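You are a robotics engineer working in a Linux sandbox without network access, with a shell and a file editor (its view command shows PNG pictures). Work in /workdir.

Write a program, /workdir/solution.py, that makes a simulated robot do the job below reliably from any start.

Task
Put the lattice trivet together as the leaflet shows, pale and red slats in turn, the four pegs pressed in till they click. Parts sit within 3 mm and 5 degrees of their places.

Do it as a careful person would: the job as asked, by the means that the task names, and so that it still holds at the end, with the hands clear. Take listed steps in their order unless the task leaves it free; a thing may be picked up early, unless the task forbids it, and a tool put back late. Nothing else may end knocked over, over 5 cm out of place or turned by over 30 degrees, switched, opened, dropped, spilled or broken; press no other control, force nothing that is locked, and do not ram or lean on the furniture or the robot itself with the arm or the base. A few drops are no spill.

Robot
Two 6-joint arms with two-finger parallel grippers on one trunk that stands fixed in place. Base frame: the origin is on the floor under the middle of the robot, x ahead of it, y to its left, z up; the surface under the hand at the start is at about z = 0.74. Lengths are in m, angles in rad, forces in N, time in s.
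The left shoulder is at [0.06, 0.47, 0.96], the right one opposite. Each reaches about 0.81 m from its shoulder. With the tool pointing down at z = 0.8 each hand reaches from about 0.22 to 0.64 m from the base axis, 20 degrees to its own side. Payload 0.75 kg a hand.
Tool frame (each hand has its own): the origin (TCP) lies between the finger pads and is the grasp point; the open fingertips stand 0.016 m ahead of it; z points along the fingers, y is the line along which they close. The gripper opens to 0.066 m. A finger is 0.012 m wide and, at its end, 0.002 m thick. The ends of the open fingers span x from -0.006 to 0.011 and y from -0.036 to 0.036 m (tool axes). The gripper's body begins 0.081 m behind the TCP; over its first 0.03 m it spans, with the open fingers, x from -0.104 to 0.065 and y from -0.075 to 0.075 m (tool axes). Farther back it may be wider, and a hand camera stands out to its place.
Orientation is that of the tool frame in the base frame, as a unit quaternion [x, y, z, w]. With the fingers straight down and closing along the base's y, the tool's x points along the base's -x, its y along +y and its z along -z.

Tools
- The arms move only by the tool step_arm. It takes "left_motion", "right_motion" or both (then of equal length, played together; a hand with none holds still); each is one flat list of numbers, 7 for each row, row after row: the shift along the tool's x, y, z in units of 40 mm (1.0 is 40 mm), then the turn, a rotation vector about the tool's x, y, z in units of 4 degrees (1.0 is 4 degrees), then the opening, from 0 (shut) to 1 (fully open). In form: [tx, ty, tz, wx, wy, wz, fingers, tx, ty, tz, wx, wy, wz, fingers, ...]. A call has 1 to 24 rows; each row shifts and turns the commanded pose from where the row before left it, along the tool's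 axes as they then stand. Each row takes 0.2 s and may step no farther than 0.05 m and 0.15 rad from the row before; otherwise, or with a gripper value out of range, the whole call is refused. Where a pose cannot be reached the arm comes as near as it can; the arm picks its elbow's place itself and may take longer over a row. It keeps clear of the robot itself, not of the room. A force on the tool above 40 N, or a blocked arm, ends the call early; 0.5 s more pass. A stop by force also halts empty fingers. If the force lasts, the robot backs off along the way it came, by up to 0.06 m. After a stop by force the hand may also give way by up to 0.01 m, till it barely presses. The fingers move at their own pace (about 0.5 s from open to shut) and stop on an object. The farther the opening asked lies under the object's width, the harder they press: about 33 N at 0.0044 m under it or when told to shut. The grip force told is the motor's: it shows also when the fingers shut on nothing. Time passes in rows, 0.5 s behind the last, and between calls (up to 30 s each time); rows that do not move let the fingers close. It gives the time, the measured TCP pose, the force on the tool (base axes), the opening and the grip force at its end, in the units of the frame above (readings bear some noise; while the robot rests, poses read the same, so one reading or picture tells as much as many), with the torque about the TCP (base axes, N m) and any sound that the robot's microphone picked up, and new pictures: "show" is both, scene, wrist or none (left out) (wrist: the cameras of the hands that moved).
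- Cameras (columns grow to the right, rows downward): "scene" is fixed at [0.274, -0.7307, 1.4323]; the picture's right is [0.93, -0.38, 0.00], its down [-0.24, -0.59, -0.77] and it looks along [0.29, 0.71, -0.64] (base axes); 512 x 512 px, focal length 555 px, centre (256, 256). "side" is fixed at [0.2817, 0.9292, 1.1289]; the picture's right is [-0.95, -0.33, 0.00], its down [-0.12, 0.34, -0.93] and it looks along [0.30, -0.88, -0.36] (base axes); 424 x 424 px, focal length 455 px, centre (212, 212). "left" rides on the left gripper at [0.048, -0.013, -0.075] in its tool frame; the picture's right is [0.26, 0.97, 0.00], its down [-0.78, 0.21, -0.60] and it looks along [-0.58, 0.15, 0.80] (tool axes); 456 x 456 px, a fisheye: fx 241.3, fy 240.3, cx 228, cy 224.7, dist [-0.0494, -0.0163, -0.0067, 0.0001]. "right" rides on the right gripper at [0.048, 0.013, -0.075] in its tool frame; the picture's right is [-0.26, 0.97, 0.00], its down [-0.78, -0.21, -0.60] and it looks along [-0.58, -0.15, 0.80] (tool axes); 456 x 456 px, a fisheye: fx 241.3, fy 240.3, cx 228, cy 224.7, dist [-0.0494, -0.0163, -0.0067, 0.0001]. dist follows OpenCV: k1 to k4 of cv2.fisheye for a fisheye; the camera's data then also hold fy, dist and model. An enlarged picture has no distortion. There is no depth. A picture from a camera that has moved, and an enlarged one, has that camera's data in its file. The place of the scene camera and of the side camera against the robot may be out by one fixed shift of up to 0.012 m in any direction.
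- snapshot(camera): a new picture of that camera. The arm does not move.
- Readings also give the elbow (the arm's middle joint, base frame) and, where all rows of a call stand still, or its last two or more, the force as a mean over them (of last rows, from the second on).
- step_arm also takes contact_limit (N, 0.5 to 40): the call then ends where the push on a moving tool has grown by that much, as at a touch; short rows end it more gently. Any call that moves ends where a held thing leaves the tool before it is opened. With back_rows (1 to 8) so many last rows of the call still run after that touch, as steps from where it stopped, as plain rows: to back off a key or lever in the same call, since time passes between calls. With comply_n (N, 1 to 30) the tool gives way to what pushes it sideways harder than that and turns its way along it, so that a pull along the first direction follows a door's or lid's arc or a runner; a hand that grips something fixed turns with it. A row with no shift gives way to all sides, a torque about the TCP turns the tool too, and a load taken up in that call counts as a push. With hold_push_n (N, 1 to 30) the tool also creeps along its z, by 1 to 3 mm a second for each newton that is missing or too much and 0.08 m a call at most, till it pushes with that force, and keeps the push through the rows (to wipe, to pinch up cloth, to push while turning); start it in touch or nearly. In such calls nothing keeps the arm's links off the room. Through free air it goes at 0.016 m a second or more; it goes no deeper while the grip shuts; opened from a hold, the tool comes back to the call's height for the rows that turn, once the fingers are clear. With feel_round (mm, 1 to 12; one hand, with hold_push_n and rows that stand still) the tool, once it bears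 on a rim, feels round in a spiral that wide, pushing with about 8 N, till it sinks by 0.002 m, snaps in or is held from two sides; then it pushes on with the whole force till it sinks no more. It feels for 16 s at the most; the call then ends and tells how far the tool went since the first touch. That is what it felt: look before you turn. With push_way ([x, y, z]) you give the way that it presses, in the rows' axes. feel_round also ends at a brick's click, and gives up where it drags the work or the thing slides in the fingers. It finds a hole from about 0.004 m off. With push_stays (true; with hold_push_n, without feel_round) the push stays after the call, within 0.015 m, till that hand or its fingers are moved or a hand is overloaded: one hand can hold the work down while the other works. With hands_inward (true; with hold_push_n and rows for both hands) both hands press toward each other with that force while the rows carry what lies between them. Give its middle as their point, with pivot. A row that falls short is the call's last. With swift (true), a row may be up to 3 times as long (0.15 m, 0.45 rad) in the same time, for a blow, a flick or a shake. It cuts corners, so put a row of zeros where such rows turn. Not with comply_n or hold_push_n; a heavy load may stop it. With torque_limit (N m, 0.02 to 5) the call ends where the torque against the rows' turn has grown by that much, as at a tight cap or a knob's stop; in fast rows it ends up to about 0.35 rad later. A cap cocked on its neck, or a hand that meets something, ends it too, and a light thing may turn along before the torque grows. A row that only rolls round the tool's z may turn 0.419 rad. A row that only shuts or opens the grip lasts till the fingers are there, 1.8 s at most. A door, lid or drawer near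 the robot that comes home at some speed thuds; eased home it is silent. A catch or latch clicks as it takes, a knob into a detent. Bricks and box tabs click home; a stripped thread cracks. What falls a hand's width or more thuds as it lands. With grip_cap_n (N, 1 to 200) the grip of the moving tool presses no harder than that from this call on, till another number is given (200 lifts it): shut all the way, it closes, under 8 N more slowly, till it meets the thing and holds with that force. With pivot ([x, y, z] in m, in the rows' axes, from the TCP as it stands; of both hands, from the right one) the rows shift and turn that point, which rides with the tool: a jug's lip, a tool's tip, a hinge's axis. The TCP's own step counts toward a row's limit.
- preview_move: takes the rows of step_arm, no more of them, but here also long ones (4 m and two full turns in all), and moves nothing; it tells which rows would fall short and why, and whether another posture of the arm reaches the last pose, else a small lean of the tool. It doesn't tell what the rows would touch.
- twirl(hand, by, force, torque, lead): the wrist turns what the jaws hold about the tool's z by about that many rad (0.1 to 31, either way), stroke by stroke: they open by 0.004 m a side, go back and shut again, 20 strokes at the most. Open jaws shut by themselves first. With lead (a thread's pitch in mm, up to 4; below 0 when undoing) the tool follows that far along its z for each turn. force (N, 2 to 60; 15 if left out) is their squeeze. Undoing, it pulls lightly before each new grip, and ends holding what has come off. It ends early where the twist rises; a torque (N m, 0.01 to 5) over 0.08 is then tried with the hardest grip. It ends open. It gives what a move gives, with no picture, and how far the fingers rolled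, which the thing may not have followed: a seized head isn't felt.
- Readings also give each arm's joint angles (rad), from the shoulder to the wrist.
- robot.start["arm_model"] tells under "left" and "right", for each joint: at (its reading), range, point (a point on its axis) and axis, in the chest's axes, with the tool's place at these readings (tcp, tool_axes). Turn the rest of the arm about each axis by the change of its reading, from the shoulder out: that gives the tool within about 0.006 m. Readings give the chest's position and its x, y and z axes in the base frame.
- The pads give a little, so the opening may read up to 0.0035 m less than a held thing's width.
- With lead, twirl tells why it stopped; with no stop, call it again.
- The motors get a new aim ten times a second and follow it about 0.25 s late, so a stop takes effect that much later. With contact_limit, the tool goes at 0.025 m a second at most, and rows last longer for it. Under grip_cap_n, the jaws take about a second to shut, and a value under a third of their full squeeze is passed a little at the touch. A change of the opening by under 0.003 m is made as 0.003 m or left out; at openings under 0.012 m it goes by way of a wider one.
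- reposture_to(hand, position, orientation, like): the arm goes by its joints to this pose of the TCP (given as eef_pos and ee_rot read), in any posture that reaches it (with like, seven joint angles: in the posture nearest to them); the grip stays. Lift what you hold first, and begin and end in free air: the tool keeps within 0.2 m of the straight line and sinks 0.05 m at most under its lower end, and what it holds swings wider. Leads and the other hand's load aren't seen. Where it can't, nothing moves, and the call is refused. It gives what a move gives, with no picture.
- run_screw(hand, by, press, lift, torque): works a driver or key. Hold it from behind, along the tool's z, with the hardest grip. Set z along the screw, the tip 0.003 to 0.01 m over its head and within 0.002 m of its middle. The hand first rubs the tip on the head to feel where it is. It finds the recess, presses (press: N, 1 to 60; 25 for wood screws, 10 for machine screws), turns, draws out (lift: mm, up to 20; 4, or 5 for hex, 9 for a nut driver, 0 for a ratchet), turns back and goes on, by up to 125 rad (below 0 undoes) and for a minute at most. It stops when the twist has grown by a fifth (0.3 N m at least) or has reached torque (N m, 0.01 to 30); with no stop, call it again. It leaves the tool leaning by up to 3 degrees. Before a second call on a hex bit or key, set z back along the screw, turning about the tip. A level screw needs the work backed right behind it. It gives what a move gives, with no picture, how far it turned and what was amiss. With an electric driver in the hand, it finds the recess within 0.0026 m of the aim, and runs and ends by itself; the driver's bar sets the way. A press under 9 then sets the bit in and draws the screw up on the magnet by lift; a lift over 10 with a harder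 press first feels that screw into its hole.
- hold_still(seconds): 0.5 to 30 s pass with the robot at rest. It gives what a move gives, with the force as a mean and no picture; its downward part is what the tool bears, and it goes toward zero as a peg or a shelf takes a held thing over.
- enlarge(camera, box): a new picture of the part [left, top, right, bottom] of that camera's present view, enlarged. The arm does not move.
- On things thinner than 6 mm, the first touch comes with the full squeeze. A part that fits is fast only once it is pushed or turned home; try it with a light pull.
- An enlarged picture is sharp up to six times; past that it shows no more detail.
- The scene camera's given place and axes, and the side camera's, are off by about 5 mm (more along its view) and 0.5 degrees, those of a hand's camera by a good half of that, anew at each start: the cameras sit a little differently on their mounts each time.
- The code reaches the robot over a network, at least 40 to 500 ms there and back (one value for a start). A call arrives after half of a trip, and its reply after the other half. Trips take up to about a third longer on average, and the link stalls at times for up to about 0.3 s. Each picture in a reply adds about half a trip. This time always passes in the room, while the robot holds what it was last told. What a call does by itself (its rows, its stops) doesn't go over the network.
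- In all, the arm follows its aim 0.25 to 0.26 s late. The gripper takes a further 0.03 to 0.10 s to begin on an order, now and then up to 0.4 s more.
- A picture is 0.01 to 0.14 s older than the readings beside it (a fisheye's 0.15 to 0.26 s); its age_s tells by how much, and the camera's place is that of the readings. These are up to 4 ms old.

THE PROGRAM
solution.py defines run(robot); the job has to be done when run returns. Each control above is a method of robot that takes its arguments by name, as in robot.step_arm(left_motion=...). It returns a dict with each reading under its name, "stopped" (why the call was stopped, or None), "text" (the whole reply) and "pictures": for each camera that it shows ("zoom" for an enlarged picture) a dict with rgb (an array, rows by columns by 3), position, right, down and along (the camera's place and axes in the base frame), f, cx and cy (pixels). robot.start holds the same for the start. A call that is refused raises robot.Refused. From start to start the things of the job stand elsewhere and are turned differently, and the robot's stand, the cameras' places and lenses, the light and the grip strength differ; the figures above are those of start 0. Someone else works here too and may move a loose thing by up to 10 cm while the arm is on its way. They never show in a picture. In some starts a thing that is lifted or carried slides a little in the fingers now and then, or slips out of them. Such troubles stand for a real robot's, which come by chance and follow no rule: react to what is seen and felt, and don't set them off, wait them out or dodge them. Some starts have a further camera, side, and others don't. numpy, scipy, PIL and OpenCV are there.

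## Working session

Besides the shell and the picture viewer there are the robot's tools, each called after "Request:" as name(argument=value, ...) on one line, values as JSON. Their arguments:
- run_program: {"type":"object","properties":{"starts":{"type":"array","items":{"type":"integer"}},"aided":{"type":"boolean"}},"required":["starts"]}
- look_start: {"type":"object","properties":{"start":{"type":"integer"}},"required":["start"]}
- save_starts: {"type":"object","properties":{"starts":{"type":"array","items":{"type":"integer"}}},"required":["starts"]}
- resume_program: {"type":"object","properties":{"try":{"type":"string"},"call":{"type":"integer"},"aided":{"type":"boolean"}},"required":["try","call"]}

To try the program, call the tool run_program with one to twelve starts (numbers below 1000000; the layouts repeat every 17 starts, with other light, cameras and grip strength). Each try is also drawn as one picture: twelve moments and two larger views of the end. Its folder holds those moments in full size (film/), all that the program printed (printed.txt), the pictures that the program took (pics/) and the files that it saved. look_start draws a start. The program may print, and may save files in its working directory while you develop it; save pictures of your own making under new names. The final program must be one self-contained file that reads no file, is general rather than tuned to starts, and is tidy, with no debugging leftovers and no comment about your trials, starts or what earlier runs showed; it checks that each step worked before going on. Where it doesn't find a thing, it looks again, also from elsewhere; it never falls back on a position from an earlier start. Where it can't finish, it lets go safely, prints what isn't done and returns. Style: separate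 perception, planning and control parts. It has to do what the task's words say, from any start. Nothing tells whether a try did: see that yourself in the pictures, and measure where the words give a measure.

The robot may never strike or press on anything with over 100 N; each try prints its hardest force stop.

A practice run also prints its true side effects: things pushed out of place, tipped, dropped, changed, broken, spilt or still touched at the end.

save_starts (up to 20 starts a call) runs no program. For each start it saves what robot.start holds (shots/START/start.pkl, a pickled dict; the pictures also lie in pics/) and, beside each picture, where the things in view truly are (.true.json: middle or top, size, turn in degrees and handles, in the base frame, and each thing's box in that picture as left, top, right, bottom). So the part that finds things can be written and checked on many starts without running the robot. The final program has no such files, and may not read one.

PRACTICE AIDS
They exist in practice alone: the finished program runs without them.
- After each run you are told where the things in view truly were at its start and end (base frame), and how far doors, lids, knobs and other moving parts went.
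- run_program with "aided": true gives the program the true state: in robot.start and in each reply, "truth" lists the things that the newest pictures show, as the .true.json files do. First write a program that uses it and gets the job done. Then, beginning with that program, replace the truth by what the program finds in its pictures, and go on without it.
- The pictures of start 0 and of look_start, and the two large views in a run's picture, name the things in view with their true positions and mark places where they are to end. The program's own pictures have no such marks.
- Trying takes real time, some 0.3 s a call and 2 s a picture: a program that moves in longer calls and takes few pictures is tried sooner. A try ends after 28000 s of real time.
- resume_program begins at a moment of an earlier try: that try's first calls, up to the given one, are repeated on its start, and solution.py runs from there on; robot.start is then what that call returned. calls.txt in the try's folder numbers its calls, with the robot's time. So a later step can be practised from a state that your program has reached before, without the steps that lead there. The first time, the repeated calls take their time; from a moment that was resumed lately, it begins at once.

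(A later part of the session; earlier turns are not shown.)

```bash
cd /workdir; cat src/p4_plan.py
```

```text
# =============================================================================
# Planning: clearance, routes and views
# =============================================================================

EASY_STRETCH, FULL_STRETCH = 0.555, 0.594
DOWN = spin(Y, np.pi)


@functools.lru_cache(None)
def hand_at(millimetres):
    return Hand(millimetres * MM)


def hand_for(gap):
    return hand_at(round(gap / MM))


def clearance(points, things, margins=0.0, enough=0.02, floor=TABLE):
    """How far each set of points stays from the table and the things, up to enough."""
    flat = points.reshape(-1, 3)
    gaps = flat[:, 2] - floor
    extents = [thing.extent + np.array([[-1], [1]]) * (enough + np.max(margins)) for thing in things]
    low = np.flatnonzero(flat[:, 2] < max((extent[1, 2] for extent in extents), default=0))
    x, y, z = np.ascontiguousarray(flat[low].T)
    for thing, ((x0, y0, _), (x1, y1, z1)) in zip(things, extents):
        near = low[(z < z1) & (x > x0) & (x < x1) & (y > y0) & (y < y1)]
        local = apply(inverse(thing.pose), flat[near])
        for box in thing.shape.boxes if len(near) else ():
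            gaps[near] = np.minimum(gaps[near], box_distance(local, box))
    return np.minimum((gaps.reshape(points.shape[:-1]) - margins).min(-1), enough)


def hand_clearance(tools, gap, things, **options):
    hand = hand_for(gap)
    return clearance(apply(tools, hand.points), things, hand.margins, **options)


def strain(arm, tools):
    """How hard it is for the arm to take up tool poses; infinite where it can't."""
    costs = np.full(tools.shape[:-2], np.inf)
    able = arm.kinematics.reaches(tools, FULL_STRETCH)
    joints = arm.kinematics.joints(tools[able])
    room = np.minimum(joints - JOINT_LOW, JOINT_HIGH - joints).min(-1)
    stretch = (arm.kinematics.stretch(tools[able]) - EASY_STRETCH) / (FULL_STRETCH - EASY_STRETCH)
    costs[able] = 2 * np.maximum(stretch, 0) ** 2 + 4 * np.maximum(0.25 - room, 0) + 0.1 * np.abs(joints[:, 3])
    return costs


def plan_route(arm, goal, things):
    """Joint postures that lead to a goal with the hand and its load clear of the things."""
    start, best = arm.joints, (-np.inf, None)
    for lift in (0, 0.1, 0.2, 0.35, 0.5):
        raised = np.array([0, -lift, 0, 0, 0, 0])
        path = np.array([start, start + raised, goal + raised, goal])
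        tools = arm.kinematics.tool(np.vstack([np.linspace(a, b, n) for a, b, n in zip(path, path[1:], (5, 40, 5))]))
        room = hand_clearance(tools, arm.gap, things)
        if arm.load:
            room = np.minimum(room, clearance(apply(tools @ arm.load.pose, arm.load.shape.points), things))
        spare = (room - min(0.018, room[0] - MM, room[-1] - MM)).min()
        best = max(best, (spare, path[1:] if lift else path[-1:]), key=lambda option: option[0])
        if spare >= 0:
            break
    if best[0] < -0.01:
        raise Trouble("no free way for the arm")
    return best[1]


def plan_view(arm, points, things, distance, side=Z, screens=()):
    """Joints from which the hand camera sees the points past the screens, as nearly as it can from one side."""
    centre = points.mean(0)
    yaw, lean, heading, aim = combinations(np.arange(18) * 20, (0, 15, 30, 45), np.arange(8) * 45, (5, 20, 35))
    turns = spin(Z, heading * DEG) @ spin(Y, lean * DEG) @ spin(Z, yaw * DEG) @ DOWN
    tools = shift(centre) @ turns @ shift(-arm.mount[:3, 3] - distance * turn(np.outer(-aim * DEG, Y)) @ Z)
    costs = strain(arm, tools)
    tools, costs = tools[costs < 2], costs[costs < 2]
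    cameras, joints = tools @ arm.mount, arm.kinematics.joints(tools)
    free = arm.lens.open_pixels(arm.mount, FULL_OPENING, 6).astype(np.uint8)
    if len(tools):
        hidden = 1 - sample(free, arm.lens.project(apply(inverse(cameras), points)), cv2.INTER_NEAREST).mean(1)
        askew = np.arccos(np.clip(unit(cameras[:, :3, 3] - centre) @ side, -1, 1))
        for screen in screens:
            back, grown = inverse(screen.pose), screen.shape.boxes + np.array([[-0.004], [0.004]])
            hidden += first_hit(apply(back, centre[None])[0], apply(back, cameras[:, :3, 3]), grown) < 1
        costs = 0.3 * costs + 4 * hidden + askew + 0.03 * np.abs(joints - arm.joints).sum(1)
    for batch in np.array_split(np.argsort(costs), 10):
        clear = batch[hand_clearance(tools[batch], FULL_OPENING, things) >= 0.02]
        if len(clear):
            return joints[clear[0]]
    return None


def view_side(bearing, slant):
    """The direction from what is looked at to the camera."""
    return turn(bearing * Z) @ turn(slant * Y) @ Z


def square(middle, half):
    return middle + half * box_points([[-1, -1, 0], [1, 1, 0]], 0.5)


def rest_posture(arm):
    sign = arm.kinematics.sign
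    return arm.kinematics.joints(flat_pose(0.34, -sign * 0.54, 1.0, -sign * 0.25) @ DOWN)


# =============================================================================
# Planning: grasps
# =============================================================================

class Grasps:
    """Tool poses in a shape's frame, the widths between the pads, and how poor each grasp is."""

    def __init__(self, poses, widths, costs):
        self.poses, self.widths, self.costs = poses, np.broadcast_to(widths, costs.shape), costs


def pinch(lean, behind):
    """The tool pointing down at a lean, with the origin this far behind its fingertips."""
    return spin(Y, lean) @ DOWN @ shift(np.multiply.outer(behind, Z) - FINGERTIP)


def pinch_top(offset, top, depth, lean):
    """The tool leaning along x, with its lowest corner this deep under the top."""
    height = top - depth + 0.006 * np.cos(lean) + FINGERTIP_HALF_WIDTH * np.abs(np.sin(lean))
    return flat_pose(offset, 0, height, 0) @ pinch(lean, 0.006)


@functools.lru_cache(None)
def grasps_of(shape):
    if shape is PEG:
        lean, behind, on_shaft = combinations(np.arange(-180, 180, 6) * DEG, np.array([3, 5, 7]) * MM, (0, 1))
        poses = flat_pose(0, 0, -0.020 * on_shaft, 0) @ pinch(lean, behind)
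        sound = (on_shaft == 0) | (np.abs(lean) > 55 * DEG)
        costs = 150 * (0.007 - behind) + 0.3 * on_shaft
        return Grasps(poses[sound], np.where(on_shaft, 0.008, 0.018)[sound], costs[sound])
    face, lean, offset = combinations(np.arange(2 if shape is END_BAR else 4), np.arange(-48, 49, 6) * DEG, shape.teeth)
    height, width = shape.size[2 - face % 2], shape.size[1 + face % 2]
    poses = spin(X, face * np.pi / 2) @ pinch_top(offset, height / 2, np.minimum(height - 0.0025, 0.013), lean)
    return Grasps(poses, width, 1.2 * lean ** 2 + 5 * (offset / shape.size[0]) ** 2)


def grasp_costs(arm, tools, widths, things, play):
    """The cost of tool poses at which the fingers stand this far open on each side."""
    costs = np.where(tools[..., 2, 2] < -0.45, strain(arm, tools), np.inf)
    for width in np.unique(widths):
        able = np.isfinite(costs) & (widths == width)
        room = hand_clearance(tools[able], width + 2 * play, things, enough=0.005)
        costs[able] += np.where(room > 0.001, 100 * (0.005 - room), np.inf)
    return costs


# =============================================================================
# Planning: from where a part lies to its place
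# =============================================================================

PICK_PLAY, RELEASE_PLAY, HANDOVER_PLAY = 0.003, 0.002, 0.006
HANDOVER_COST, SET_DOWN_COST = 2.5, 9.0
MEETING_SPOT = np.array([0.36, 0, 0.89])


def release_place(scene, step):
    """Where the hand lets go of a step's part: pegs are pressed the last of their way."""
    shape, place = STEPS[step]
    return scene.frame.pose @ shift(0.009 * Z * (shape is PEG)) @ place


def fitting_options(arm, scene, steps, poses, widths):
    """For each step and way round: the part's pose, and the cost of each grasp there."""
    places = np.array([release_place(scene, step) @ STEPS[step][0].symmetries for step in steps])
    return places, grasp_costs(arm, places[:, :, None] @ poses, widths, scene.things(), RELEASE_PLAY)


def fitting_costs(arms, scene, steps):
    """For each arm, the cost of fitting the part of one of these steps with each grasp."""
    grasps = grasps_of(STEPS[steps[0]][0])
    return {arm: fitting_options(arm, scene, steps, grasps.poses, grasps.widths)[1].min((0, 1)) for arm in arms}


def plan_fitting(arm, scene, steps):
    """The cost, the step and the pose for the part in the hand."""
    places, costs = fitting_options(arm, scene, steps, inverse(arm.load.pose)[None], arm.gap)
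    best = np.unravel_index(np.argmin(costs), costs.shape)[:2]
    return costs.min(), steps[best[0]], places[best]


# How a part is worked into its seat: its pitch, and stages of offsets in mm along it, across it and up.
SLAT_ENTRY = (0, [[(0, 0, 20), (0, 0, 17), (1, 1, 15), (-1, -1, 13), (1, -1, 11), (-1, 1, 9)],
                  [(1, 1, 7), (-1, -1, 5), (1, -1, 3.5), (0, 0, 2)]])
ENTRIES = {
    RUNNER: (2.2 * DEG, [[(2.5, 0, 29), (2.5, 0, 25), (2.5, 1.5, 23.5), (2.5, -1.5, 21.5), (2.5, 0, 20), (-3, 0, 18),
                          (-3, 0, 15)], [(-3, 1.5, 13.5), (-3, -1.5, 11.5), (-1, 0, 10)]]),
    PALE_SLAT: SLAT_ENTRY,
    RED_SLAT: SLAT_ENTRY,
    END_BAR: (0, [[(0, 0, 4), (0, 0, 2)]]),
    PEG: (0, [[(0, 0, 20), (0, 0, 16), (1, 0, 15), (0, 1, 14), (-1, 0, 13), (0, -1, 12), (0, 0, 10)],
              [(0, 0, 5), (1, 0, 3.5), (0, 1, 2.5), (-1, 0, 1.5), (0, -1, 0.5), (0, 0, 0)]]),
}


def plan_entry(arm, place, upright, sway):
    """Stages of tool poses that work the load into a place; upright is that place with its z up."""
    pitch, stages = ENTRIES[arm.load.shape]
    basis = upright @ spin(Z, np.pi * ((inverse(upright) @ shift(arm.kinematics.shoulder))[0, 3] > 0))
    tool = spin(Y, -pitch) @ inverse(basis) @ place @ inverse(arm.load.pose)
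    return [basis @ shift(np.multiply(stage, [sway, sway, 1]) * MM) @ tool for stage in stages + [[(0, 0, 0)]]]


def plan_press(arms, scene, step):
    """The arm, and the pose in the frame's frame, in which its shut fingertips lie on a seated peg."""
    heading, lean, roll = combinations(np.arange(24) * 15 * DEG, np.arange(0, 56, 5) * DEG, np.arange(12) * 30 * DEG)
    top = STEPS[step][1] @ shift(PEG.bounds[1, 2] * Z)
    presses = top @ spin(Z, heading) @ spin(Y, lean) @ DOWN @ spin(Z, roll) @ shift(-FINGERTIP)
    tips = apply(presses, finger_corners(0, FINGERTIP[2:]).reshape(-1, 3))
    presses = shift(np.outer(top[2, 3] - tips[..., 2].min(1), Z)) @ presses
    things = [thing for thing in scene.things() if norm(thing.position - (scene.frame.pose @ top)[:3, 3]) > 0.02]
    options = []
    for arm in arms:
        tools = scene.frame.pose @ presses
        costs = strain(arm, tools) + 2 * lean ** 2 + 0.02 * np.abs(arm.kinematics.joints(tools) - arm.joints).sum(1)
        best = np.argsort(costs)[:600]
        clear = np.minimum(*[hand_clearance(shift(rise * Z) @ tools[best], gap, things)
                             for rise, gap in ((0, 0), (0.04, FULL_OPENING))]) > 0.004
        options += [(costs[i], arm, presses[i]) for i in best[clear][:1] if np.isfinite(costs[i])]
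    if not options:
        raise Trouble("no way to press the peg")
    return min(options, key=lambda option: option[0])[1:]


def meeting_tools(arm):
    """Poses in which an arm can hold a part out to the other one."""
    heading, lean, roll = combinations(np.arange(-60, 61, 20), np.arange(15, 91, 15), np.arange(18) * 20)
    turns = spin(Z, (heading + 90 * arm.kinematics.sign) * DEG) @ spin(Y, -lean * DEG) @ DOWN @ spin(Z, roll * DEG)
    tools = np.vstack([shift(MEETING_SPOT + rise * Z) @ turns for rise in (-0.03, 0.04)])
    costs = strain(arm, tools) + 3 * (tools[:, 2, 3] - MEETING_SPOT[2])
    return tools[costs < 0.6], costs[costs < 0.6]


def plan_handover(giver, taker, load, width, scene, onward, twice=True):
    """The cost from here on, the giver's pose, and the taker's grasp and its width."""
    shape, grasps = load.shape, grasps_of(load.shape)
    takes = (shape.symmetries[::1 + (shape is PEG), None] @ grasps.poses).reshape(-1, 4, 4)
    kinds = np.arange(len(takes)) % len(grasps.poses)
    later = np.minimum(onward[taker], onward[giver].min() + HANDOVER_COST if twice else np.inf)
    costs = (grasps.costs + later)[kinds]
    costs[(load.pose @ takes)[:, 2, 2] > 0.3] = np.inf
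    for gap in np.unique(grasps.widths):
        able = np.isfinite(costs) & (grasps.widths[kinds] == gap)
        room = hand_clearance(load.pose @ takes[able], gap + 2 * HANDOVER_PLAY, [Thing(hand_for(width + 0.01), pose())],
                              enough=0.012, floor=-np.inf)
        costs[able] += np.where(room > 0.003, 60 * (0.012 - room), np.inf)
    best = np.argsort(costs)[:min(150, np.isfinite(costs).sum())]
    gives, efforts = meeting_tools(giver)
    things = scene.things()
    clear = np.minimum(hand_clearance(gives, width, things), clearance(apply(gives @ load.pose, shape.points), things))
    gives, efforts = gives[clear > 0.018], efforts[clear > 0.018]
    tools = (gives @ load.pose)[:, None] @ takes[best]
    facing = taker.kinematics.sign * tools[..., 1, 2] > 0.25
    totals = np.where(facing, costs[best] + efforts[:, None], np.inf)
    totals[facing] += np.maximum(strain(taker, tools[facing]), strain(taker, tools[facing] @ shift(-0.06 * Z)))
    for _ in range(min(8, totals.size)):
        give, take = np.unravel_index(np.argmin(totals), totals.shape)
        cost, kind = totals[give, take], kinds[best[take]]
        if not np.isfinite(cost):
            break
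        if hand_clearance(tools[give, take][None], FULL_OPENING, things)[0] < 0.015:
            totals[give, take] = np.inf
            continue
        if later[kind] < onward[taker][kind]:
            held = Thing(shape, inverse(takes[best[take]]))
            cost += plan_handover(taker, giver, held, grasps.widths[kind], scene, onward, False)[0] - later[kind]
        if np.isfinite(cost):
            return cost + HANDOVER_COST, gives[give], takes[best[take]], grasps.widths[kind]
        totals[:, kinds[best] == kind] = np.inf
    return np.inf, None, None, None


class Pick:
    """An arm's grasp of a part. The part squares up to the hold as the fingers shut from their span."""

    def __init__(self, arm, part, kind, approach, span, cost):
        grasps = grasps_of(part.shape)
        self.arm, self.part, self.kind, self.approach, self.span, self.cost = arm, part, kind, approach, span, cost
        self.load, self.width = Thing(part.shape, inverse(grasps.poses[kind])), grasps.widths[kind]

    @property
    def tool(self):
        return self.part.pose @ self.approach


def picks_of(arm, part, things):
    """The best way to take a part with each of its grasps; askew ones are for parts far away."""
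    shape, grasps = part.shape, grasps_of(part.shape)
    sunk = ground(part.points, [thing for thing in things if thing.shape is BOARD]) - part.points[:, 2]
    where = shift(sunk[sunk < 0.005].max(initial=0) * Z) @ part.pose
    slants = [(roll, 0) for roll in ((0,) if shape is PEG else (0, -8, 8, -16, 16, -24, 24))]
    if norm((part.position - arm.kinematics.shoulder)[:2]) > EASY_STRETCH:
        slants += [(0, skew) for skew in (-14, 14, -28, 28, -40, 40)]
    picks = {}
    for roll, skew in np.array(slants) * DEG:
        squared = where @ spin(X, roll) @ shape.symmetries[:, None] @ grasps.poses
        pads = shift((squared @ shift(FINGERTIP - 0.005 * Z))[..., :3, 3])
        swing = pads @ spin(Z, skew) @ inverse(pads)
        tools = swing @ squared
        spans = np.minimum(grasps.widths / np.cos(skew) + 0.025 * np.abs(np.tan(skew)), FULL_OPENING - 2 * PICK_PLAY)
        costs = grasp_costs(arm, tools, spans, things, PICK_PLAY) + grasps.costs
        costs += 12 * abs(roll) + 4 * abs(skew) + 4 * tools[..., 2, 1] ** 2
        able = np.isfinite(costs)
        if skew and able.any():
            swept = apply(swing[able] @ where, shape.points)
            costs[able] += 2 * (clearance(swept, [thing for thing in things if thing.shape is not BOARD], floor=0) < 0.002)
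        for kind in np.flatnonzero(able.any(0)):
            way = np.argmin(costs[:, kind])
            if kind not in picks or costs[way, kind] < picks[kind].cost:
                picks[kind] = Pick(arm, part, kind, inverse(where) @ tools[way, kind], spans[kind], costs[way, kind])
    return list(picks.values())


def plan_pick(arms, scene, steps, failed):
    """The pick that leads best to one of these steps: directly, by the other hand, or by setting down."""
    shape, onward = STEPS[steps[0]][0], fitting_costs(arms, scene, steps)
    picks = [pick for arm in arms for part in scene.loose if part.shape is shape
             for pick in picks_of(arm, part, scene.things(without=part))]
    if not picks:
        raise Trouble(f"no {shape.name} can be gripped")
    for pick, tool in itertools.product(picks, failed):
        miss = twist_of(inverse(tool) @ pick.tool)
        pick.cost += 2 * (norm(miss[3:]) < 0.02 and norm(miss[:3]) < 0.3)
    totals = {pick: pick.cost + min(onward[pick.arm][pick.kind], SET_DOWN_COST) for pick in picks}
    tried = set()
    for pick in sorted(picks, key=lambda pick: pick.cost):
        hold = inverse(pick.load.pose)
        family = (pick.arm, pick.width, tuple(np.round(hold[:3, 2] * 1.5)), round(hold[0, 3] / 0.03))
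        if pick.cost + HANDOVER_COST + 0.3 < min(totals.values()) and family not in tried and len(tried) < 8:
            tried.add(family)
            taker = arms[pick.arm is arms[0]]
            later = plan_handover(pick.arm, taker, pick.load, pick.width, scene, onward)[0]
            totals[pick] = min(totals[pick], pick.cost + later)
    return min(totals, key=totals.get)


def plan_set_down(arm, scene):
    """A tool pose that lays the load on a free and level spot in easy reach."""
    shape, sign = arm.load.shape, arm.kinematics.sign
    rests = spin(Y, PEG_LYING) @ shape.symmetries if shape is PEG else spin(X, np.arange(4) * np.pi / 2)
    tool = min(rests @ inverse(arm.load.pose), key=lambda tool: tool[2, 2] + abs(tool[2, 1]))
    if tool[2, 2] > -0.6 or abs(tool[2, 1]) > 0.3:
        tool = DOWN @ shift(-arm.load.position)
    points = apply(tool @ arm.load.pose, shape.points)
    x, y, yaw = combinations(np.arange(0.24, 0.61, 0.02), -sign * np.arange(0, 0.5, 0.02), np.arange(24) * 15 * DEG)
    under = apply(flat_pose(x, y, 0, yaw), box_points([points.min(0) * [1, 1, 0], points.max(0) * [1, 1, 0]], 0.02))
    room = room_at(room_map(scene.table, [thing for thing in scene.things() if thing.shape is not BOARD]), as_complex(under))
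    heights = ground(under, scene.fixtures)
    free = (room.min(1) > 0.012) & (np.ptp(heights, axis=1) < MM)
    lowest = min(points[:, 2].min() - 0.0015, hand_clearance(tool[None], arm.gap + 0.008, [], floor=0)[0] - 0.0015)
    tools = flat_pose(x, y, heights[:, 0] - lowest, yaw)[free] @ tool
    away = as_complex(tools[:, :3, 3] - arm.kinematics.shoulder)
    costs = grasp_costs(arm, tools, arm.gap, scene.things(), 0) + 15 * np.maximum(0.07 - room[free].min(1), 0)
    costs += 3 * np.abs(np.abs(away) - 0.42) + 0.5 * np.abs(np.sin(yaw[free] - np.angle(away)))
    if not np.isfinite(costs).any():
        raise Trouble(f"no room to set the {shape.name} down")
    return tools[np.argmin(costs)]


# =============================================================================
# Planning: dragging the frame into both arms' reach
# =============================================================================
# Places on the table are complex numbers here, headings complex numbers of length one.

STROKE_STEP, STROKE_COST = 0.012, 0.6
FRICTION_RADIUS = 0.13
WALL_GRIPS = np.array([complex(x, y) for x in np.linspace(-0.1, 0.1, 7) for y in (-0.080, 0.080)])


def as_complex(points):
    return points[..., 0] + 1j * points[..., 1]


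def lean_strain(arm, spots, axes, leans):
    """A quick guess of the cost to work at spots with the hand leaning along axes."""
    home = as_complex(arm.kinematics.shoulder) - spots
    along = np.abs(home if axes is None else (home * axes.conj()).real)
    costs = []
    for lean in np.array(leans) * DEG:
        back, drop = HAND * np.sin(lean), HAND * (1 - np.cos(lean))
        stretch = np.sqrt(np.abs(home) ** 2 - 2 * back * along + back ** 2 + drop ** 2)
        over = np.maximum(stretch - EASY_STRETCH, 0) / (FULL_STRETCH - EASY_STRETCH)
        costs.append(2 * over * np.minimum(over, 1) + 1.2 * lean ** 2)
    return np.min(costs, 0)


def awkwardness(arms, spots, headings, steps):
    """How hard these steps are with the frame at these spots and headings."""
    total = 0
    for shape, place in steps:
        axes, leans = (None, (0, 25, 42)) if shape is PEG else (headings * as_complex(place[:3, 0]), (6, 20, 34))
        costs = [lean_strain(arm, spots + headings * as_complex(place[:3, 3]), axes, leans) for arm in arms]
        by_hand = {"runner": (0, 1.5), "end bar": (0, 0), "peg": (0, 0)}.get(shape.name, (1.5, 0))
        total = total + np.minimum(costs[0] + by_hand[0], costs[1] + by_hand[1])
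    return total


def room_map(table, things):
    """How far each cell of the map lies from the things and the table's edge."""
    return cv2.distanceTransform(np.uint8(table & ~footprints(things)), cv2.DIST_L2, 5) * MAP_CELL


def room_at(room, spots):
    cells = (spots - complex(*MAP_CORNER)) / MAP_CELL + (0.5 + 0.5j)
    return room[np.clip(cells.real.astype(int), 0, MAP_SHAPE[0] - 1), np.clip(cells.imag.astype(int), 0, MAP_SHAPE[1] - 1)]


def strokes_from(arms, spot, heading, room):
    """Every straight pull at the frame's wall that is free: its grip, its way and its effort."""
    outline = np.unique(as_complex(box_points(FRAME.bounds, 0.02)))
    outline = outline[(np.abs(outline.real) > 0.144) | (np.abs(outline.imag) > 0.084)]
    least = min(0.008, room_at(room, spot + heading * outline).min())
    grips, pulls = combinations(WALL_GRIPS, STROKE_STEP * np.exp(1j * np.arange(24) * 15 * DEG))
    headings = np.full((len(grips), 1), heading)
    for _ in range(16):
        swing = ((headings[:, -1] * grips).conj() * pulls).imag / (FRICTION_RADIUS ** 2 + np.abs(grips) ** 2)
        headings = np.c_[headings, headings[:, -1] * np.exp(1j * swing)]
    hands = (spot + heading * grips)[:, None] + np.outer(pulls, np.arange(17))
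    spots = hands - headings * grips[:, None]
    efforts = np.min([np.maximum.accumulate(lean_strain(arm, hands, headings, (0, 15, 30)), 1) for arm in arms], 0)
    gaps = room_at(room, spots[..., None] + headings[..., None] * outline).min(-1)
    free = np.logical_and.accumulate((gaps >= least) & (efforts < 1.6), 1)
    stroke, length = np.nonzero(free[:, 2:])
    length += 2
    efforts = 0.3 * efforts[stroke, length] + 40 * np.maximum(0.02 - gaps[stroke, length], 0) ** 1.2
    ways = [(grips[i], spots[i, :n + 1], headings[i, :n + 1]) for i, n in zip(stroke, length)]
    return ways, spots[stroke, length], headings[stroke, length], efforts


def plan_drags(arms, place, steps, room):
    """Series of up to three strokes with what they cost, best first; one is to leave the frame be."""
    spot, heading = as_complex(place[:3, 3]), as_complex(place[:3, 0])
    plans = [(awkwardness(arms, np.array([spot]), np.array([heading]), steps)[0], [])]
    beam = [(0, [], spot, heading)]
    for _ in range(3):
        grown = {}
        for spent, strokes, spot, heading in beam:
            ways, spots, headings, efforts = strokes_from(arms, spot, heading, room)
            costs = spent + STROKE_COST + efforts + awkwardness(arms, spots, headings, steps)
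            for i in np.argsort(costs)[:400]:
                cell = (np.round(spots[i] / 0.02), round(np.angle(headings[i] ** 2) / (16 * DEG)))
                if costs[i] < grown.get(cell, [np.inf])[0]:
                    grown[cell] = (costs[i], spent + STROKE_COST + efforts[i], strokes + [ways[i]], spots[i], headings[i])
        best = sorted(grown.values(), key=lambda entry: entry[0])[:24]
        plans += [(entry[0], entry[2]) for entry in best]
        beam = [entry[1:] for entry in best]
    return sorted(plans, key=lambda plan: plan[0])


def stroke_places(stroke):
    _, spots, headings = stroke
    return flat_pose(spots.real, spots.imag, TABLE + FRAME_HEIGHT, np.angle(headings))


def plan_stroke(arms, stroke, scene):
    """The arm and its tool poses for a stroke, or None."""
    places, grip = stroke_places(stroke), stroke[0]
    flips, leans = combinations((0, np.pi), np.arange(-36, 37, 6) * DEG)
    grasps = flat_pose(grip.real, grip.imag, 0, flips) @ pinch_top(0, 0, 0.015, leans)
    tools = places @ grasps[:, None]
    options = []
    for arm in arms:
        costs = grasp_costs(arm, tools, 0.010, scene.things(without=scene.frame, fitted=False), 0.003).max(1)
        costs += grasp_costs(arm, tools[:, 0], 0.010, scene.things(), 0.003) + leans ** 2
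        costs[np.ptp(arm.kinematics.joints(tools), axis=1).max(1) > 2.5] = np.inf
        options.append((costs.min(), arm, tools[np.argmin(costs)]))
    cost, arm, tools = min(options, key=lambda option: option[0])
    return (arm, tools) if np.isfinite(cost) else None
```

```bash
cd /workdir; cat src/p5_arm.py src/p7_job.py; cat dev/harness.py dev/lib.py dev/res.py dev/x1.py dev/ed.py
```

```text
# =============================================================================
# Control: one arm
# =============================================================================

FAST, SLOW = 0.04, 0.002
EMPTY_GAP = 0.004


class Link:
    """The robot, and the readings that it gave last."""

    def __init__(self, robot):
        self.robot, self.reply = robot, robot.start

    def call(self, control, **arguments):
        try:
            self.reply = {**self.reply, **getattr(self.robot, control)(**arguments)}
        except self.robot.Refused as refusal:
            raise Trouble(f"{control} was refused: {refusal}") from None
        return self.reply


class Arm:
    """Moves one arm to true poses, making up for its joints' offsets, sag and friction."""

    FRICTION = np.array([2.4, 5.8, 6.3, 2.2, 2.9, 2.8]) * 1e-3
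    SLACK = np.array([0.5, 1.5, 1.5, 1.5, 2.0, 1.5]) * 1e-3
    COMPLIANCE = np.array([3.2, 3.2, 3.2, 15, 15, 15]) * 1e-3
    ROW_SHIFT, ROW_TURN, MOST_ROWS = 0.04, 4 * DEG, 24

    def __init__(self, link, side):
        self.link, self.side = link, side
        self.nominal = self.kinematics = Kinematics(side)
        self.lens = Lens(link.reply["pictures"][side])
        self.mount = inverse(self.read_tool) @ camera_pose(link.reply["pictures"][side])
        self.command = self.joints
        self.ways, self.trim = np.zeros((2, 6))
        self.opening = 1.0
        self.load = self.table_colour = None

    def reading(self, name):
        return np.array(self.link.reply[f"{self.side}_{name}"])

    @property
    def read_tool(self):
        return pose(Rotation.from_quat(self.reading("ee_rot")).as_matrix(), self.reading("eef_pos"))

    @property
    def joints(self):
        return self.nominal.joints(self.read_tool)

    @property
    def tool(self):
        return self.kinematics.tool(self.joints)

    @property
    def gap(self):
        return float(self.reading("finger_gap"))

    @property
    def force(self):
        return self.reading("wrist_force")

    @property
    def held(self):
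        """The load in the base frame."""
        return Thing(self.load.shape, self.tool @ self.load.pose)

    @property
    def bulk(self):
        """The hand, the forearm and the load, as things in the other arm's way."""
        forearm = self.kinematics.links(self.joints)[0] @ spin(Y, self.joints[2])
        return [Thing(hand_for(self.gap), self.tool), Thing(FOREARM_BULK, forearm)] + ([self.held] if self.load else [])

    def picture(self, calibrated=True):
        return Picture(self, self.link.call("snapshot", camera=self.side)["pictures"][self.side], calibrated)

    def close_up(self, points):
        """An enlarged picture of these points."""
        pixels = self.lens.project(apply(inverse(self.tool @ self.mount), points))
        size = int(np.clip(np.ptp(pixels, axis=0).max() + 30, 80, self.lens.size))
        corner = np.clip((pixels.min(0) + pixels.max(0) - size) / 2, 0, self.lens.size - size).astype(int)
        reply = self.link.call("enlarge", camera=self.side, box=np.r_[corner, corner + size].tolist())
        return Picture(self, reply["pictures"]["zoom"])

    def check_hold(self):
        if self.load and self.gap < EMPTY_GAP:
            raise Trouble(f"the {self.load.shape.name} has left the {self.side} hand")

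    def lead(self, joints):
        """How far the command has to be ahead of joints that move in their present ways."""
        load = self.kinematics.shoulder_load(joints)
        sag = np.array([0, 0.002 + 0.0032 * load, 0.0055, 0, 0, 0])
        return self.ways * (self.FRICTION + [0, 0.002 * load, 0, 0, 0, 0]) - sag + self.trim

    def reposture(self, command):
        """Goes by the joints to a posture in free air; this also makes the command known."""
        goal = self.nominal.tool(command)
        self.link.call("reposture_to", hand=self.side, position=goal[:3, 3].tolist(),
                       orientation=Rotation.from_matrix(goal[:3, :3]).as_quat().tolist(),
                       like=np.insert(command, 2, 0).tolist())
        self.command, self.trim = command, np.zeros(6)
        self.check_hold()

    def lose_track(self):
        """Takes the command to lie where the arm has come to rest."""
        self.ways, self.trim = np.zeros((2, 6))
        self.command = self.joints + self.lead(self.joints)

    def send(self, commands, still=1, **options):
        """Plays joint commands as rows; tells whether they ran to their end."""
        poses = self.nominal.tool(np.array([self.command] + list(commands) + list(commands[-1:]) * still))
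        steps = twist_of(inverse(poses[:-1]) @ poses[1:])
        rows = np.c_[steps[:, 3:] / self.ROW_SHIFT, steps[:, :3] / self.ROW_TURN, np.full(len(steps), self.opening)]
        self.command = commands[-1]
        for batch in np.array_split(rows, -(-len(rows) // self.MOST_ROWS)):
            if self.link.call("step_arm", **{self.side + "_motion": batch.ravel().tolist()}, **options)["stopped"]:
                self.lose_track()
                self.check_hold()
                return False
        self.check_hold()
        return True

    def rows_between(self, start, end, pace):
        """Joint commands from start to end that move the tool by at most pace each."""
        tools = self.nominal.tool(np.linspace(start, end, 9))
        steps = twist_of(inverse(tools[:-1]) @ tools[1:])
        count = 8 * max(norm(steps[:, 3:]).max() / pace, norm(steps[:, :3]).max() / min(0.135, 6 * pace))
        return list(np.linspace(start, end, int(count) + 2)[1:])

    def follow(self, path, pace=FAST, **options):
        """Moves through true joint postures."""
        joints, commands = self.joints, [self.command]
        for goal in path:
            moving = np.abs(goal - joints) > np.where((goal - joints) * self.ways > 0, 0, self.SLACK)
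            self.ways = np.where(moving, np.sign(goal - joints), self.ways)
            commands += self.rows_between(commands[-1], joints + self.lead(joints), max(pace, 2 * SLOW))[:-1]
            joints = np.where(moving, goal, joints)
            commands += self.rows_between(commands[-1], joints + self.lead(joints), pace)
        return self.send(commands[1:], **options)

    def line(self, goal, pace=FAST / 2, **options):
        """Moves the tool straight to a pose."""
        step = twist_of(inverse(self.tool) @ goal)
        count = int(max(norm(step[3:]) / 0.015, norm(step[:3]) / 0.1)) + 1
        tools = between(self.tool, goal, np.arange(1, count + 1) / count)
        return self.follow(self.kinematics.joints(tools), pace, **options)

    def ease(self, goal, **options):
        """Moves slowly through free air to a pose, and learns from how far it misses."""
        done = self.line(goal, SLOW, **options)
        self.trim += 0.6 * done * np.clip(self.kinematics.joints(goal) - self.joints, -0.02, 0.02)
        return done

    def bear_down(self, tool, force):
        """Presses straight down with a force, keeping the hand plumb over a tool pose."""
        goal = self.kinematics.joints(shift((self.tool - tool)[2, 3] * Z) @ tool)
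        levers = (self.kinematics.tool(goal + MM * np.eye(6)) - self.kinematics.tool(goal))[:, 2, 3] / MM
        self.ways = np.where(np.abs(levers) > 0.03, -np.sign(levers), self.ways)
        self.trim += 0.6 * (goal - self.joints)
        command = goal + self.lead(goal) - force * self.COMPLIANCE * levers
        return self.send(self.rows_between(self.command, command, SLOW), still=2)

    def grip(self, gap, **options):
        """Opens or shuts the fingers towards a gap."""
        self.opening = float(np.clip(gap / FULL_OPENING, 0, 1))
        self.send([self.command], **options)


# =============================================================================
# The job
# =============================================================================

class Job:
    """Works through the leaflet, and sorts out what goes wrong on the way."""

    def __init__(self, robot):
        self.worker = Worker(robot)
        self.scene, self.arms = self.worker.scene, self.worker.arms
        self.pressed, self.failed_picks, self.doubt = set(), [], None

    def open_steps(self, steps=range(len(STEPS))):
        return [step for step in steps
                if step not in self.scene.fitted or (STEPS[step][0] is PEG and step not in self.pressed)]

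    def get_ready(self):
        for arm in self.arms:
            arm.reposture(rest_posture(arm))
        self.worker.locate_frame()
        self.worker.calibrate(views=5)
        self.worker.survey()
        for _ in range(2):
            if any(map(self.scene.missing, KINDS)):
                self.worker.survey()

    def bring_frame_near(self):
        """Drags the frame to where the arms can do the open steps best."""
        scene, stay = self.scene, self.worker.stay
        for _ in range(5):
            room = room_map(scene.table, scene.fixtures + scene.loose)
            plans = plan_drags(self.arms, scene.frame.pose, [STEPS[step] for step in self.open_steps()], room)
            strokes = (plan_stroke(self.arms, strokes[0], scene) if strokes else () for _, strokes in plans)
            stroke = next(stroke for stroke in strokes if stroke is not None)
            note('drags', plans[0][0], len(plans[0][1]), bool(stroke))
            if not stroke:
                break
            self.worker.drag(*stroke)
        if self.worker.stay > stay and not scene.fitted:
            self.worker.calibrate(views=3)

    def choose_pick(self, steps):
        """The best pick for these steps, of a part that is known well enough."""
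        scene, shape = self.scene, STEPS[steps[0]][0]
        for _ in range(8):
            if not any(part.shape is shape for part in scene.loose):
                self.worker.survey([shape])
            pick = plan_pick(self.arms, scene, steps, self.failed_picks)
            if shape is not PEG or pick.part.inspected:
                return pick
            self.worker.search(pick.part.position, 0.045, shape)
        raise Trouble(f"no {shape.name} can be made out")

    def fit_one(self, steps):
        """Takes a part to the place of one of these steps."""
        worker, pick = self.worker, self.choose_pick(steps)
        arm, self.doubt = pick.arm, pick.part.position
        note('PICK', pick.part.shape.name, arm.side, pick.part.position * 1000, pick.cost, pick.width, pick.span, np.arccos(-pick.tool[2, 2].clip(-1, 1)) / DEG)
        self.failed_picks.append(pick.tool)
        worker.pick(pick)
        for _ in range(3):
            if not np.isfinite(plan_fitting(arm, self.scene, steps)[0]):
                arm = worker.hand_over(arm, steps)
        step = worker.fit(arm, steps)
        self.failed_picks.pop()
        self.doubt = (self.scene.frame.pose @ STEPS[step][1])[:3, 3]
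        if STEPS[step][0] is not PEG and not worker.check_seat(step, []):
            raise Trouble(f"the {STEPS[step][0].name} does not lie in its place")
        self.doubt = None

    def press_home(self, step):
        if self.worker.press(step) and self.worker.check_seat(step, []):
            self.pressed.add(step)

    def free_hands(self):
        """Sets down what the hands hold; notes where a part may lie that is no longer known."""
        for arm in self.arms:
            if arm.load and arm.gap < EMPTY_GAP:
                self.doubt, arm.load = arm.held.position, None
            if arm.load:
                self.doubt = self.worker.set_down(arm)
            if arm.opening < 1:
                self.worker.let_go(arm, arm.gap)

    def recover(self, shape):
        """Gets the hands free and the scene right again after a trouble."""
        self.free_hands()
        if self.doubt is not None:
            spot, self.doubt = self.doubt, None
            self.worker.search(spot, 0.05, shape)
            if self.scene.missing(shape):
                self.worker.search(spot, 0.14, shape)

    def complete(self, group):
        """Does a group of like steps."""
        shape, troubled = STEPS[group[0]][0], group[0] == 0
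        for _ in range(6 * len(group)):
            steps = self.open_steps(group)
            if not steps:
                return
            try:
                if troubled:
                    self.recover(shape)
                    self.bring_frame_near()
                troubled = False
                checkpoint(self, steps)
                standing = [step for step in steps if step in self.scene.fitted]
                if standing:
                    self.press_home(standing[0])
                else:
                    self.fit_one(steps)
            except Trouble as trouble:
                note('TROUBLE', trouble)
                print(f"Trying again: {trouble}.")
                troubled = True
        if self.open_steps(group):
            raise Trouble(f"too many tries with the {shape.name}s")

    def finish(self):
        self.free_hands()
        for arm in self.arms:
            self.worker.rest(arm)


def run(robot):
    job = Job(robot)
    try:
        job.get_ready()
        for group in GROUPS:
            job.complete(group)
    except Trouble as trouble:
        print(f"Stopped: {trouble}.")
    try:
        job.finish()
    except Trouble as trouble:
        print(f"The arms could not be put to rest: {trouble}.")
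    left = [STEPS[step][0].name for step in job.open_steps()]
    print("Not done: " + ", ".join(left) + "." if left else "The trivet is put together.")
import pickle,sys,time,os,traceback,io
np.set_printoptions(precision=1,suppress=True,linewidth=250)
TEXTS=open('texts.txt','a'); NOTES=open('notes.txt','a'); COUNT=[0]; SHOTS=[0]; CLOCK=[0]
def draw(p,things,scale=1,around=()):
    im=cv2.resize(p.rgb,None,fx=scale,fy=scale,interpolation=cv2.INTER_CUBIC).copy()
    for t in things:
        e=EdgeSamples(p,t.shape,t.pose,around)
        for (u,v),pol in zip(e.pixels*scale,e.polarity): im[max(0,int(v-.5)):int(v+1.5),max(0,int(u-.5)):int(u+1.5)]=(0,160,255) if pol else (0,255,0)
    return im
def pack(p): return dict(side=p.arm.side,joints=p.joints,data=dict(p.data,rgb=cv2.imencode('.png',p.rgb)[1]),kin=p.arm.kinematics.__dict__,mount=p.arm.mount,gap=p.arm.gap,colour=p.arm.table_colour)
def note(*a,picture=None,things=(),pictures=()):
    tag=''
    for p in ([picture] if picture is not None else pictures):
        SHOTS[0]+=1; tag=f'[n{SHOTS[0]:03d}]'
        pickle.dump(dict(pack(p),things=[(t.shape.name,t.pose) for t in things],fitted=sorted(JOB[0].scene.fitted)),open(f'n{SHOTS[0]:03d}.pkl','wb'))
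    print(f'#{COUNT[0]}',tag,*[f'{x:.3f}' if isinstance(x,float) else x for x in a],file=NOTES,flush=True)
_call=Link.call
def _counted(self,control,**kw):
    try: r=_call(self,control,**kw)
    finally: COUNT[0]+=1
    CLOCK[0]=r['clock']
    extra=[l for l in r['text'].split('\n') if not l.startswith(('left','right','chest','clock','taken'))]
    if extra: note('   reply',[l.replace('; the commanded pose now lies on the row\'s line, as far along as the tool got','').replace('the force on the tool changed by as much as was asked','touch') for l in extra])
    if not COUNT[0]%50: print(list(r),r['text'],file=TEXTS,flush=True)
    return r
Link.call=_counted
SHAPES={s.name:s for s in (FRAME,RUNNER,PALE_SLAT,RED_SLAT,END_BAR,PEG,BOARD,HOLDER,LEAFLET)}
JOB=[None]
class Saver(pickle.Pickler):
    def persistent_id(s,o):
        if isinstance(o,Shape) and SHAPES.get(o.name) is o: return ('shape',o.name)
        if isinstance(o,Link): return ('link',)
        if isinstance(o,type) and globals().get(o.__name__) is o and o.__module__ in(__name__,'<run_path>'): return ('class',o.__name__)
    def reducer_override(s,o):
        if type(o).__name__ in('Job','Worker','Scene','Arm','Thing','Kinematics','Lens','Sighting','Shape'): return object.__new__,(type(o),),o.__dict__
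        return NotImplemented
def checkpoint(job,name):
    with open(f'cp_{COUNT[0]}.pkl','wb') as f: Saver(f).dump((job,COUNT[0],SHOTS[0],{k:v for k,v in job.worker.link.reply.items() if k!='pictures'}))
    note('== checkpoint',name,f'clock {CLOCK[0]:.0f} cpu {time.process_time():.0f}')
def restore(robot,path):
    link=Link(robot)
    class Loader(pickle.Unpickler):
        def persistent_load(s,k): return SHAPES[k[1]] if k[0]=='shape' else link if k[0]=='link' else globals()[k[1]]
    job,COUNT[0],SHOTS[0],reply=Loader(open(path,'rb')).load(); link.reply={**reply,**link.reply}; JOB[0]=job; return job
_init=Job.__init__
def _remember(self,robot): _init(self,robot); JOB[0]=self
Job.__init__=_remember
def resume_from(path):
    def init(self,robot): self.__dict__.update(restore(robot,'/workdir/runs/'+path).__dict__); JOB[0]=self
    Job.__init__=init; Job.get_ready=lambda self:None
import sys,pickle,glob,time; sys.path.insert(0,'/workdir')
import build
def note(*a,**k):
    if VERBOSE[0]: print(*a)
VERBOSE=[True]
open('/tmp/SRC.py','w').write(build.source()); exec(compile(build.source(),'/tmp/SRC.py','exec'))
from PIL import Image
np.set_printoptions(precision=2,suppress=True,linewidth=200)
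def mont(ims,nc,out='pics/m.png',scale=1):
    ims=[np.dstack([i]*3) if i.ndim==2 else i for i in ims]
    h=max(i.shape[0] for i in ims); w=max(i.shape[1] for i in ims)
    W=np.zeros((h*((len(ims)+nc-1)//nc),w*nc,3),np.uint8)
    for k,i in enumerate(ims): W[k//nc*h:k//nc*h+i.shape[0],k%nc*w:k%nc*w+i.shape[1]]=np.clip(i,0,255)
    if scale!=1: W=cv2.resize(W,None,fx=scale,fy=scale,interpolation=cv2.INTER_AREA if scale<1 else cv2.INTER_CUBIC)
    Image.fromarray(W).save('/workdir/'+out)
S10=[0,2,3,4,6,7,9,13,15,16]
def d10(s): return pickle.load(open(f'/workdir/runs/010_start{s}/log.pkl','rb'))
class FakeRobot: pass
def fake_arms(s):
    R=FakeRobot(); R.start=pickle.load(open(f'/workdir/shots/{s}/start.pkl','rb'))
    return {k:Arm(Link(R),k) for k in('left','right')}
def pic_of(arms,d,cal=True):
    a=arms[d['side']]; a.link.reply=d['r']; return Picture(a,d['pic'],cal)
def draw(p,things,scale=1,around=(),im=None):
    im=cv2.resize(p.rgb if im is None else im,None,fx=scale,fy=scale,interpolation=cv2.INTER_CUBIC).copy()
    for t in things:
        e=EdgeSamples(p,t.shape,t.pose,around)
        for (u,v),pol in zip(e.pixels*scale,e.polarity): im[max(0,int(v-.5)):int(v+1.5),max(0,int(u-.5)):int(u+1.5)]=(0,0,255) if pol else (0,200,0)
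    return im
def align(where,ref):
    return where@spin(Z,np.pi) if where[:3,0]@ref[:3,0]<0 else where
def cal10(s,D=None,verbose=False,only=None):
    D=D or d10(s); arms=fake_arms(s); F=pickle.load(open('/workdir/dev/frames10.pkl','rb'))[s]; S=[]; ref=None
    for k,a in arms.items(): a.mount=locate_camera(a,[pic_of(arms,d,False) for d in D['log'] if d['side']==k][:9])
    for k,side,q,T,info,sc,seen in F:
        if only and not only(k,side): continue
        p=pic_of(arms,D['log'][k],False); w=p.pose@T
        if norm(w[:2,3]-[.5,0])>.2: continue
        if ref is None: ref=w
        if w[:3,0]@ref[:3,0]<0:
            w=w@spin(Z,np.pi); A=np.diag([-1,-1,1,-1,-1,1.]); info=A@info@A
        f=Thing(FRAME,w); f.information=info
        S.append(Sighting(p,f,int(s==3 and np.linalg.norm(w[:2,3]-[.517,-.034])<.045)))
    t=time.time(); places,mis=calibrate(list(arms.values()),S)
    if verbose:
        tf=[t for t in D['truth'] if 'frame' in t['name']][0]
        print(s,round(time.time()-t,2),'frame err',(places[0][:2,3]-tf['centre'][:2])*1000,round(wrap(yaw_of(places[0])-tf['yaw']*DEG,np.pi)/DEG,1),'mis',np.round(mis).astype(int))
        for a in arms.values(): print('   ',np.r_[a.kinematics.offsets,twist_of(inverse(a.nominal.base)@a.kinematics.base),twist_of(inverse(a.nominal.hand)@a.kinematics.hand)].__mul__(1000).round(1))
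        E=np.array([twist_of(inverse(places[x.stay])@x.pose) for x,m in zip(S,mis) if m<6]); print('    rms',E.std(0)*1000)
    return D,arms,places,S
SH={'long dark runner':RUNNER,'pale slat':PALE_SLAT,'red slat':RED_SLAT,'end bar':END_BAR,'brass peg':PEG}
def true_things(truth,only_flat=True):
    out=[]
    for t in truth:
        if t['name'] in SH and (not only_flat or (t['tilt']==0 and t['name']!='brass peg')):
            x=Thing(SH[t['name']],flat_pose(*t['centre'],t['yaw']*DEG+(np.pi/2 if t['name']=='end bar' else 0))); x.tilt=t['tilt']; out.append(x)
    return out
def load_cal(s):
    arms=fake_arms(s); c,places=pickle.load(open('/workdir/dev/cal10.pkl','rb'))[s]
    for k,a in arms.items(): a.kinematics.__dict__; a.kinematics=Kinematics(k); a.kinematics.__dict__.update(c[k][0]); a.mount=c[k][1]
    return d10(s),arms,places
exec(open('/workdir/dev/truth.py').read())
import json
def shot_truth(s):
    th={}
    for f in glob.glob(f'/workdir/shots/{s}/pics/*.true.json'):
        for t in json.load(open(f))['things']: th[(t['name'],tuple(t['centre']))]=t
    return list(th.values())
def top_view(sc,extra=(),scale=1):
    im=np.dstack([sc.table*60]*3).astype(np.uint8).copy()
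    col={'dark':(150,90,60),'pale':(255,255,200),'red':(255,0,0),'brass':(255,220,0),'grey':(100,200,255),'wood':(120,120,120),'cloth':(200,0,200)}
    for t in sc.things()+list(extra):
        c=(t.points[:,1::-1]-MAP_CORNER[::-1])/MAP_CELL
        cv2.polylines(im,[cv2.convexHull(np.round(c).astype(np.int32))],True,col[t.shape.material])
    return im[::-1,::-1][30:370,70:630].copy()
SHAPES={s.name:s for s in (FRAME,RUNNER,PALE_SLAT,RED_SLAT,END_BAR,PEG,BOARD,HOLDER,LEAFLET)}
class FakeArm:
    def __init__(s,d):
        s.side,s.joints,s.mount,s.gap=d['side'],d['joints'],d['mount'],d['gap']; s.kinematics=Kinematics(s.side); s.kinematics.__dict__.update(d['kin']); s.tool=s.kinematics.tool(s.joints); s.lens=Lens(d['data'])
def unpack(d):
    if d['data']['rgb'].ndim<3: d['data']['rgb']=cv2.imdecode(d['data']['rgb'],1)
    a=FakeArm(d); a.table_colour=d.get('colour'); return Picture(a,d['data'])
def checkpoint(*a): pass
def load_cp(path):
    R=FakeRobot(); R.start={}; link=Link(R)
    class Loader(pickle.Unpickler):
        def persistent_load(s,k): return SHAPES[k[1]] if k[0]=='shape' else link if k[0]=='link' else globals()[k[1]]
    job,_,_,link.reply=Loader(open('/workdir/runs/'+path,'rb')).load(); return job
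def noted(run,n):
    d=pickle.load(open(glob.glob(f'/workdir/runs/{run}/n{n:03d}.pkl')[0],'rb'))
    return unpack(d),[Thing(SHAPES.get(k) or assembly(tuple(d.get('fitted',()))),w) for k,w in d['things']]
def moves(run):
    out=[]
    with open(glob.glob(f'/workdir/runs/{run}/moves.pkl')[0],'rb') as f:
        try:
            while True: out.append(pickle.load(f))
        except EOFError: return out
resume_from('034_start12/cp_506.pkl')
resume_from('034_start12/cp_506.pkl')
_fit=Worker.fit
class Done(Exception): pass
def fit(self,arm,steps):
    scene,shape=self.scene,arm.load.shape
    if shape is not PEG: return _fit(self,arm,steps)
    cost, step, place = plan_fitting(arm, scene, steps)
    place = inverse(scene.frame.pose) @ place
    self.hover(arm, scene.frame.pose @ shift(HOVER * Z) @ place @ inverse(arm.load.pose))
    self.check_frame(self.check_load(arm))
    hole=(scene.frame.pose @ STEPS[step][1] @ shift(-PEG.HEAD / 2 * Z))[:3,3]
    checkpoint(JOB[0],'hover')
    ok=self.watch(arm,hole+0.004*Z); helper=self.other(arm)
    note('watch',ok,(helper.tool@helper.mount)[:3,3]*1000,hole*1000)
    trivet=Thing(assembly(tuple(sorted(scene.fitted))),scene.frame.pose)
    note('wide',picture=helper.picture(),things=[arm.held,trivet])
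    tool=scene.frame.pose @ place @ inverse(arm.load.pose)
    def shots(tag):
        pts=np.vstack([arm.held.points,square(hole,0.012)])
        for a in (arm,helper): note(tag,(arm.tool-tool)[:3,3]*1000,arm.force,picture=a.close_up(pts),things=[arm.held,trivet])
    for h in (30,23):
        arm.ease(shift(h*MM*Z)@tool); shots(h)
    arm.line(shift(12*MM*Z)@tool,SLOW,contact_limit=4); shots('touch')
    arm.line(shift(23*MM*Z)@tool,SLOW); shots('up')
    arm.line(shift(10*MM*Z)@tool,SLOW); shots('pushed')
    arm.line(shift(30*MM*Z)@tool,SLOW)
    raise Done()
Worker.fit=fit
_run=run
def run(robot):
    try: _run(robot)
    except Done: pass
def sub(p,*pairs):
    p='/workdir/'+p; s=open(p).read()
    for a,b in pairs:
        if isinstance(a,tuple):
            i=s.index(a[0]); j=s.index(a[1],i) if a[1] else len(s); s=s[:i]+b+s[j:]
        else:
            assert a in s,a; s=s.replace(a,b)
    open(p,'w').write(s)
```

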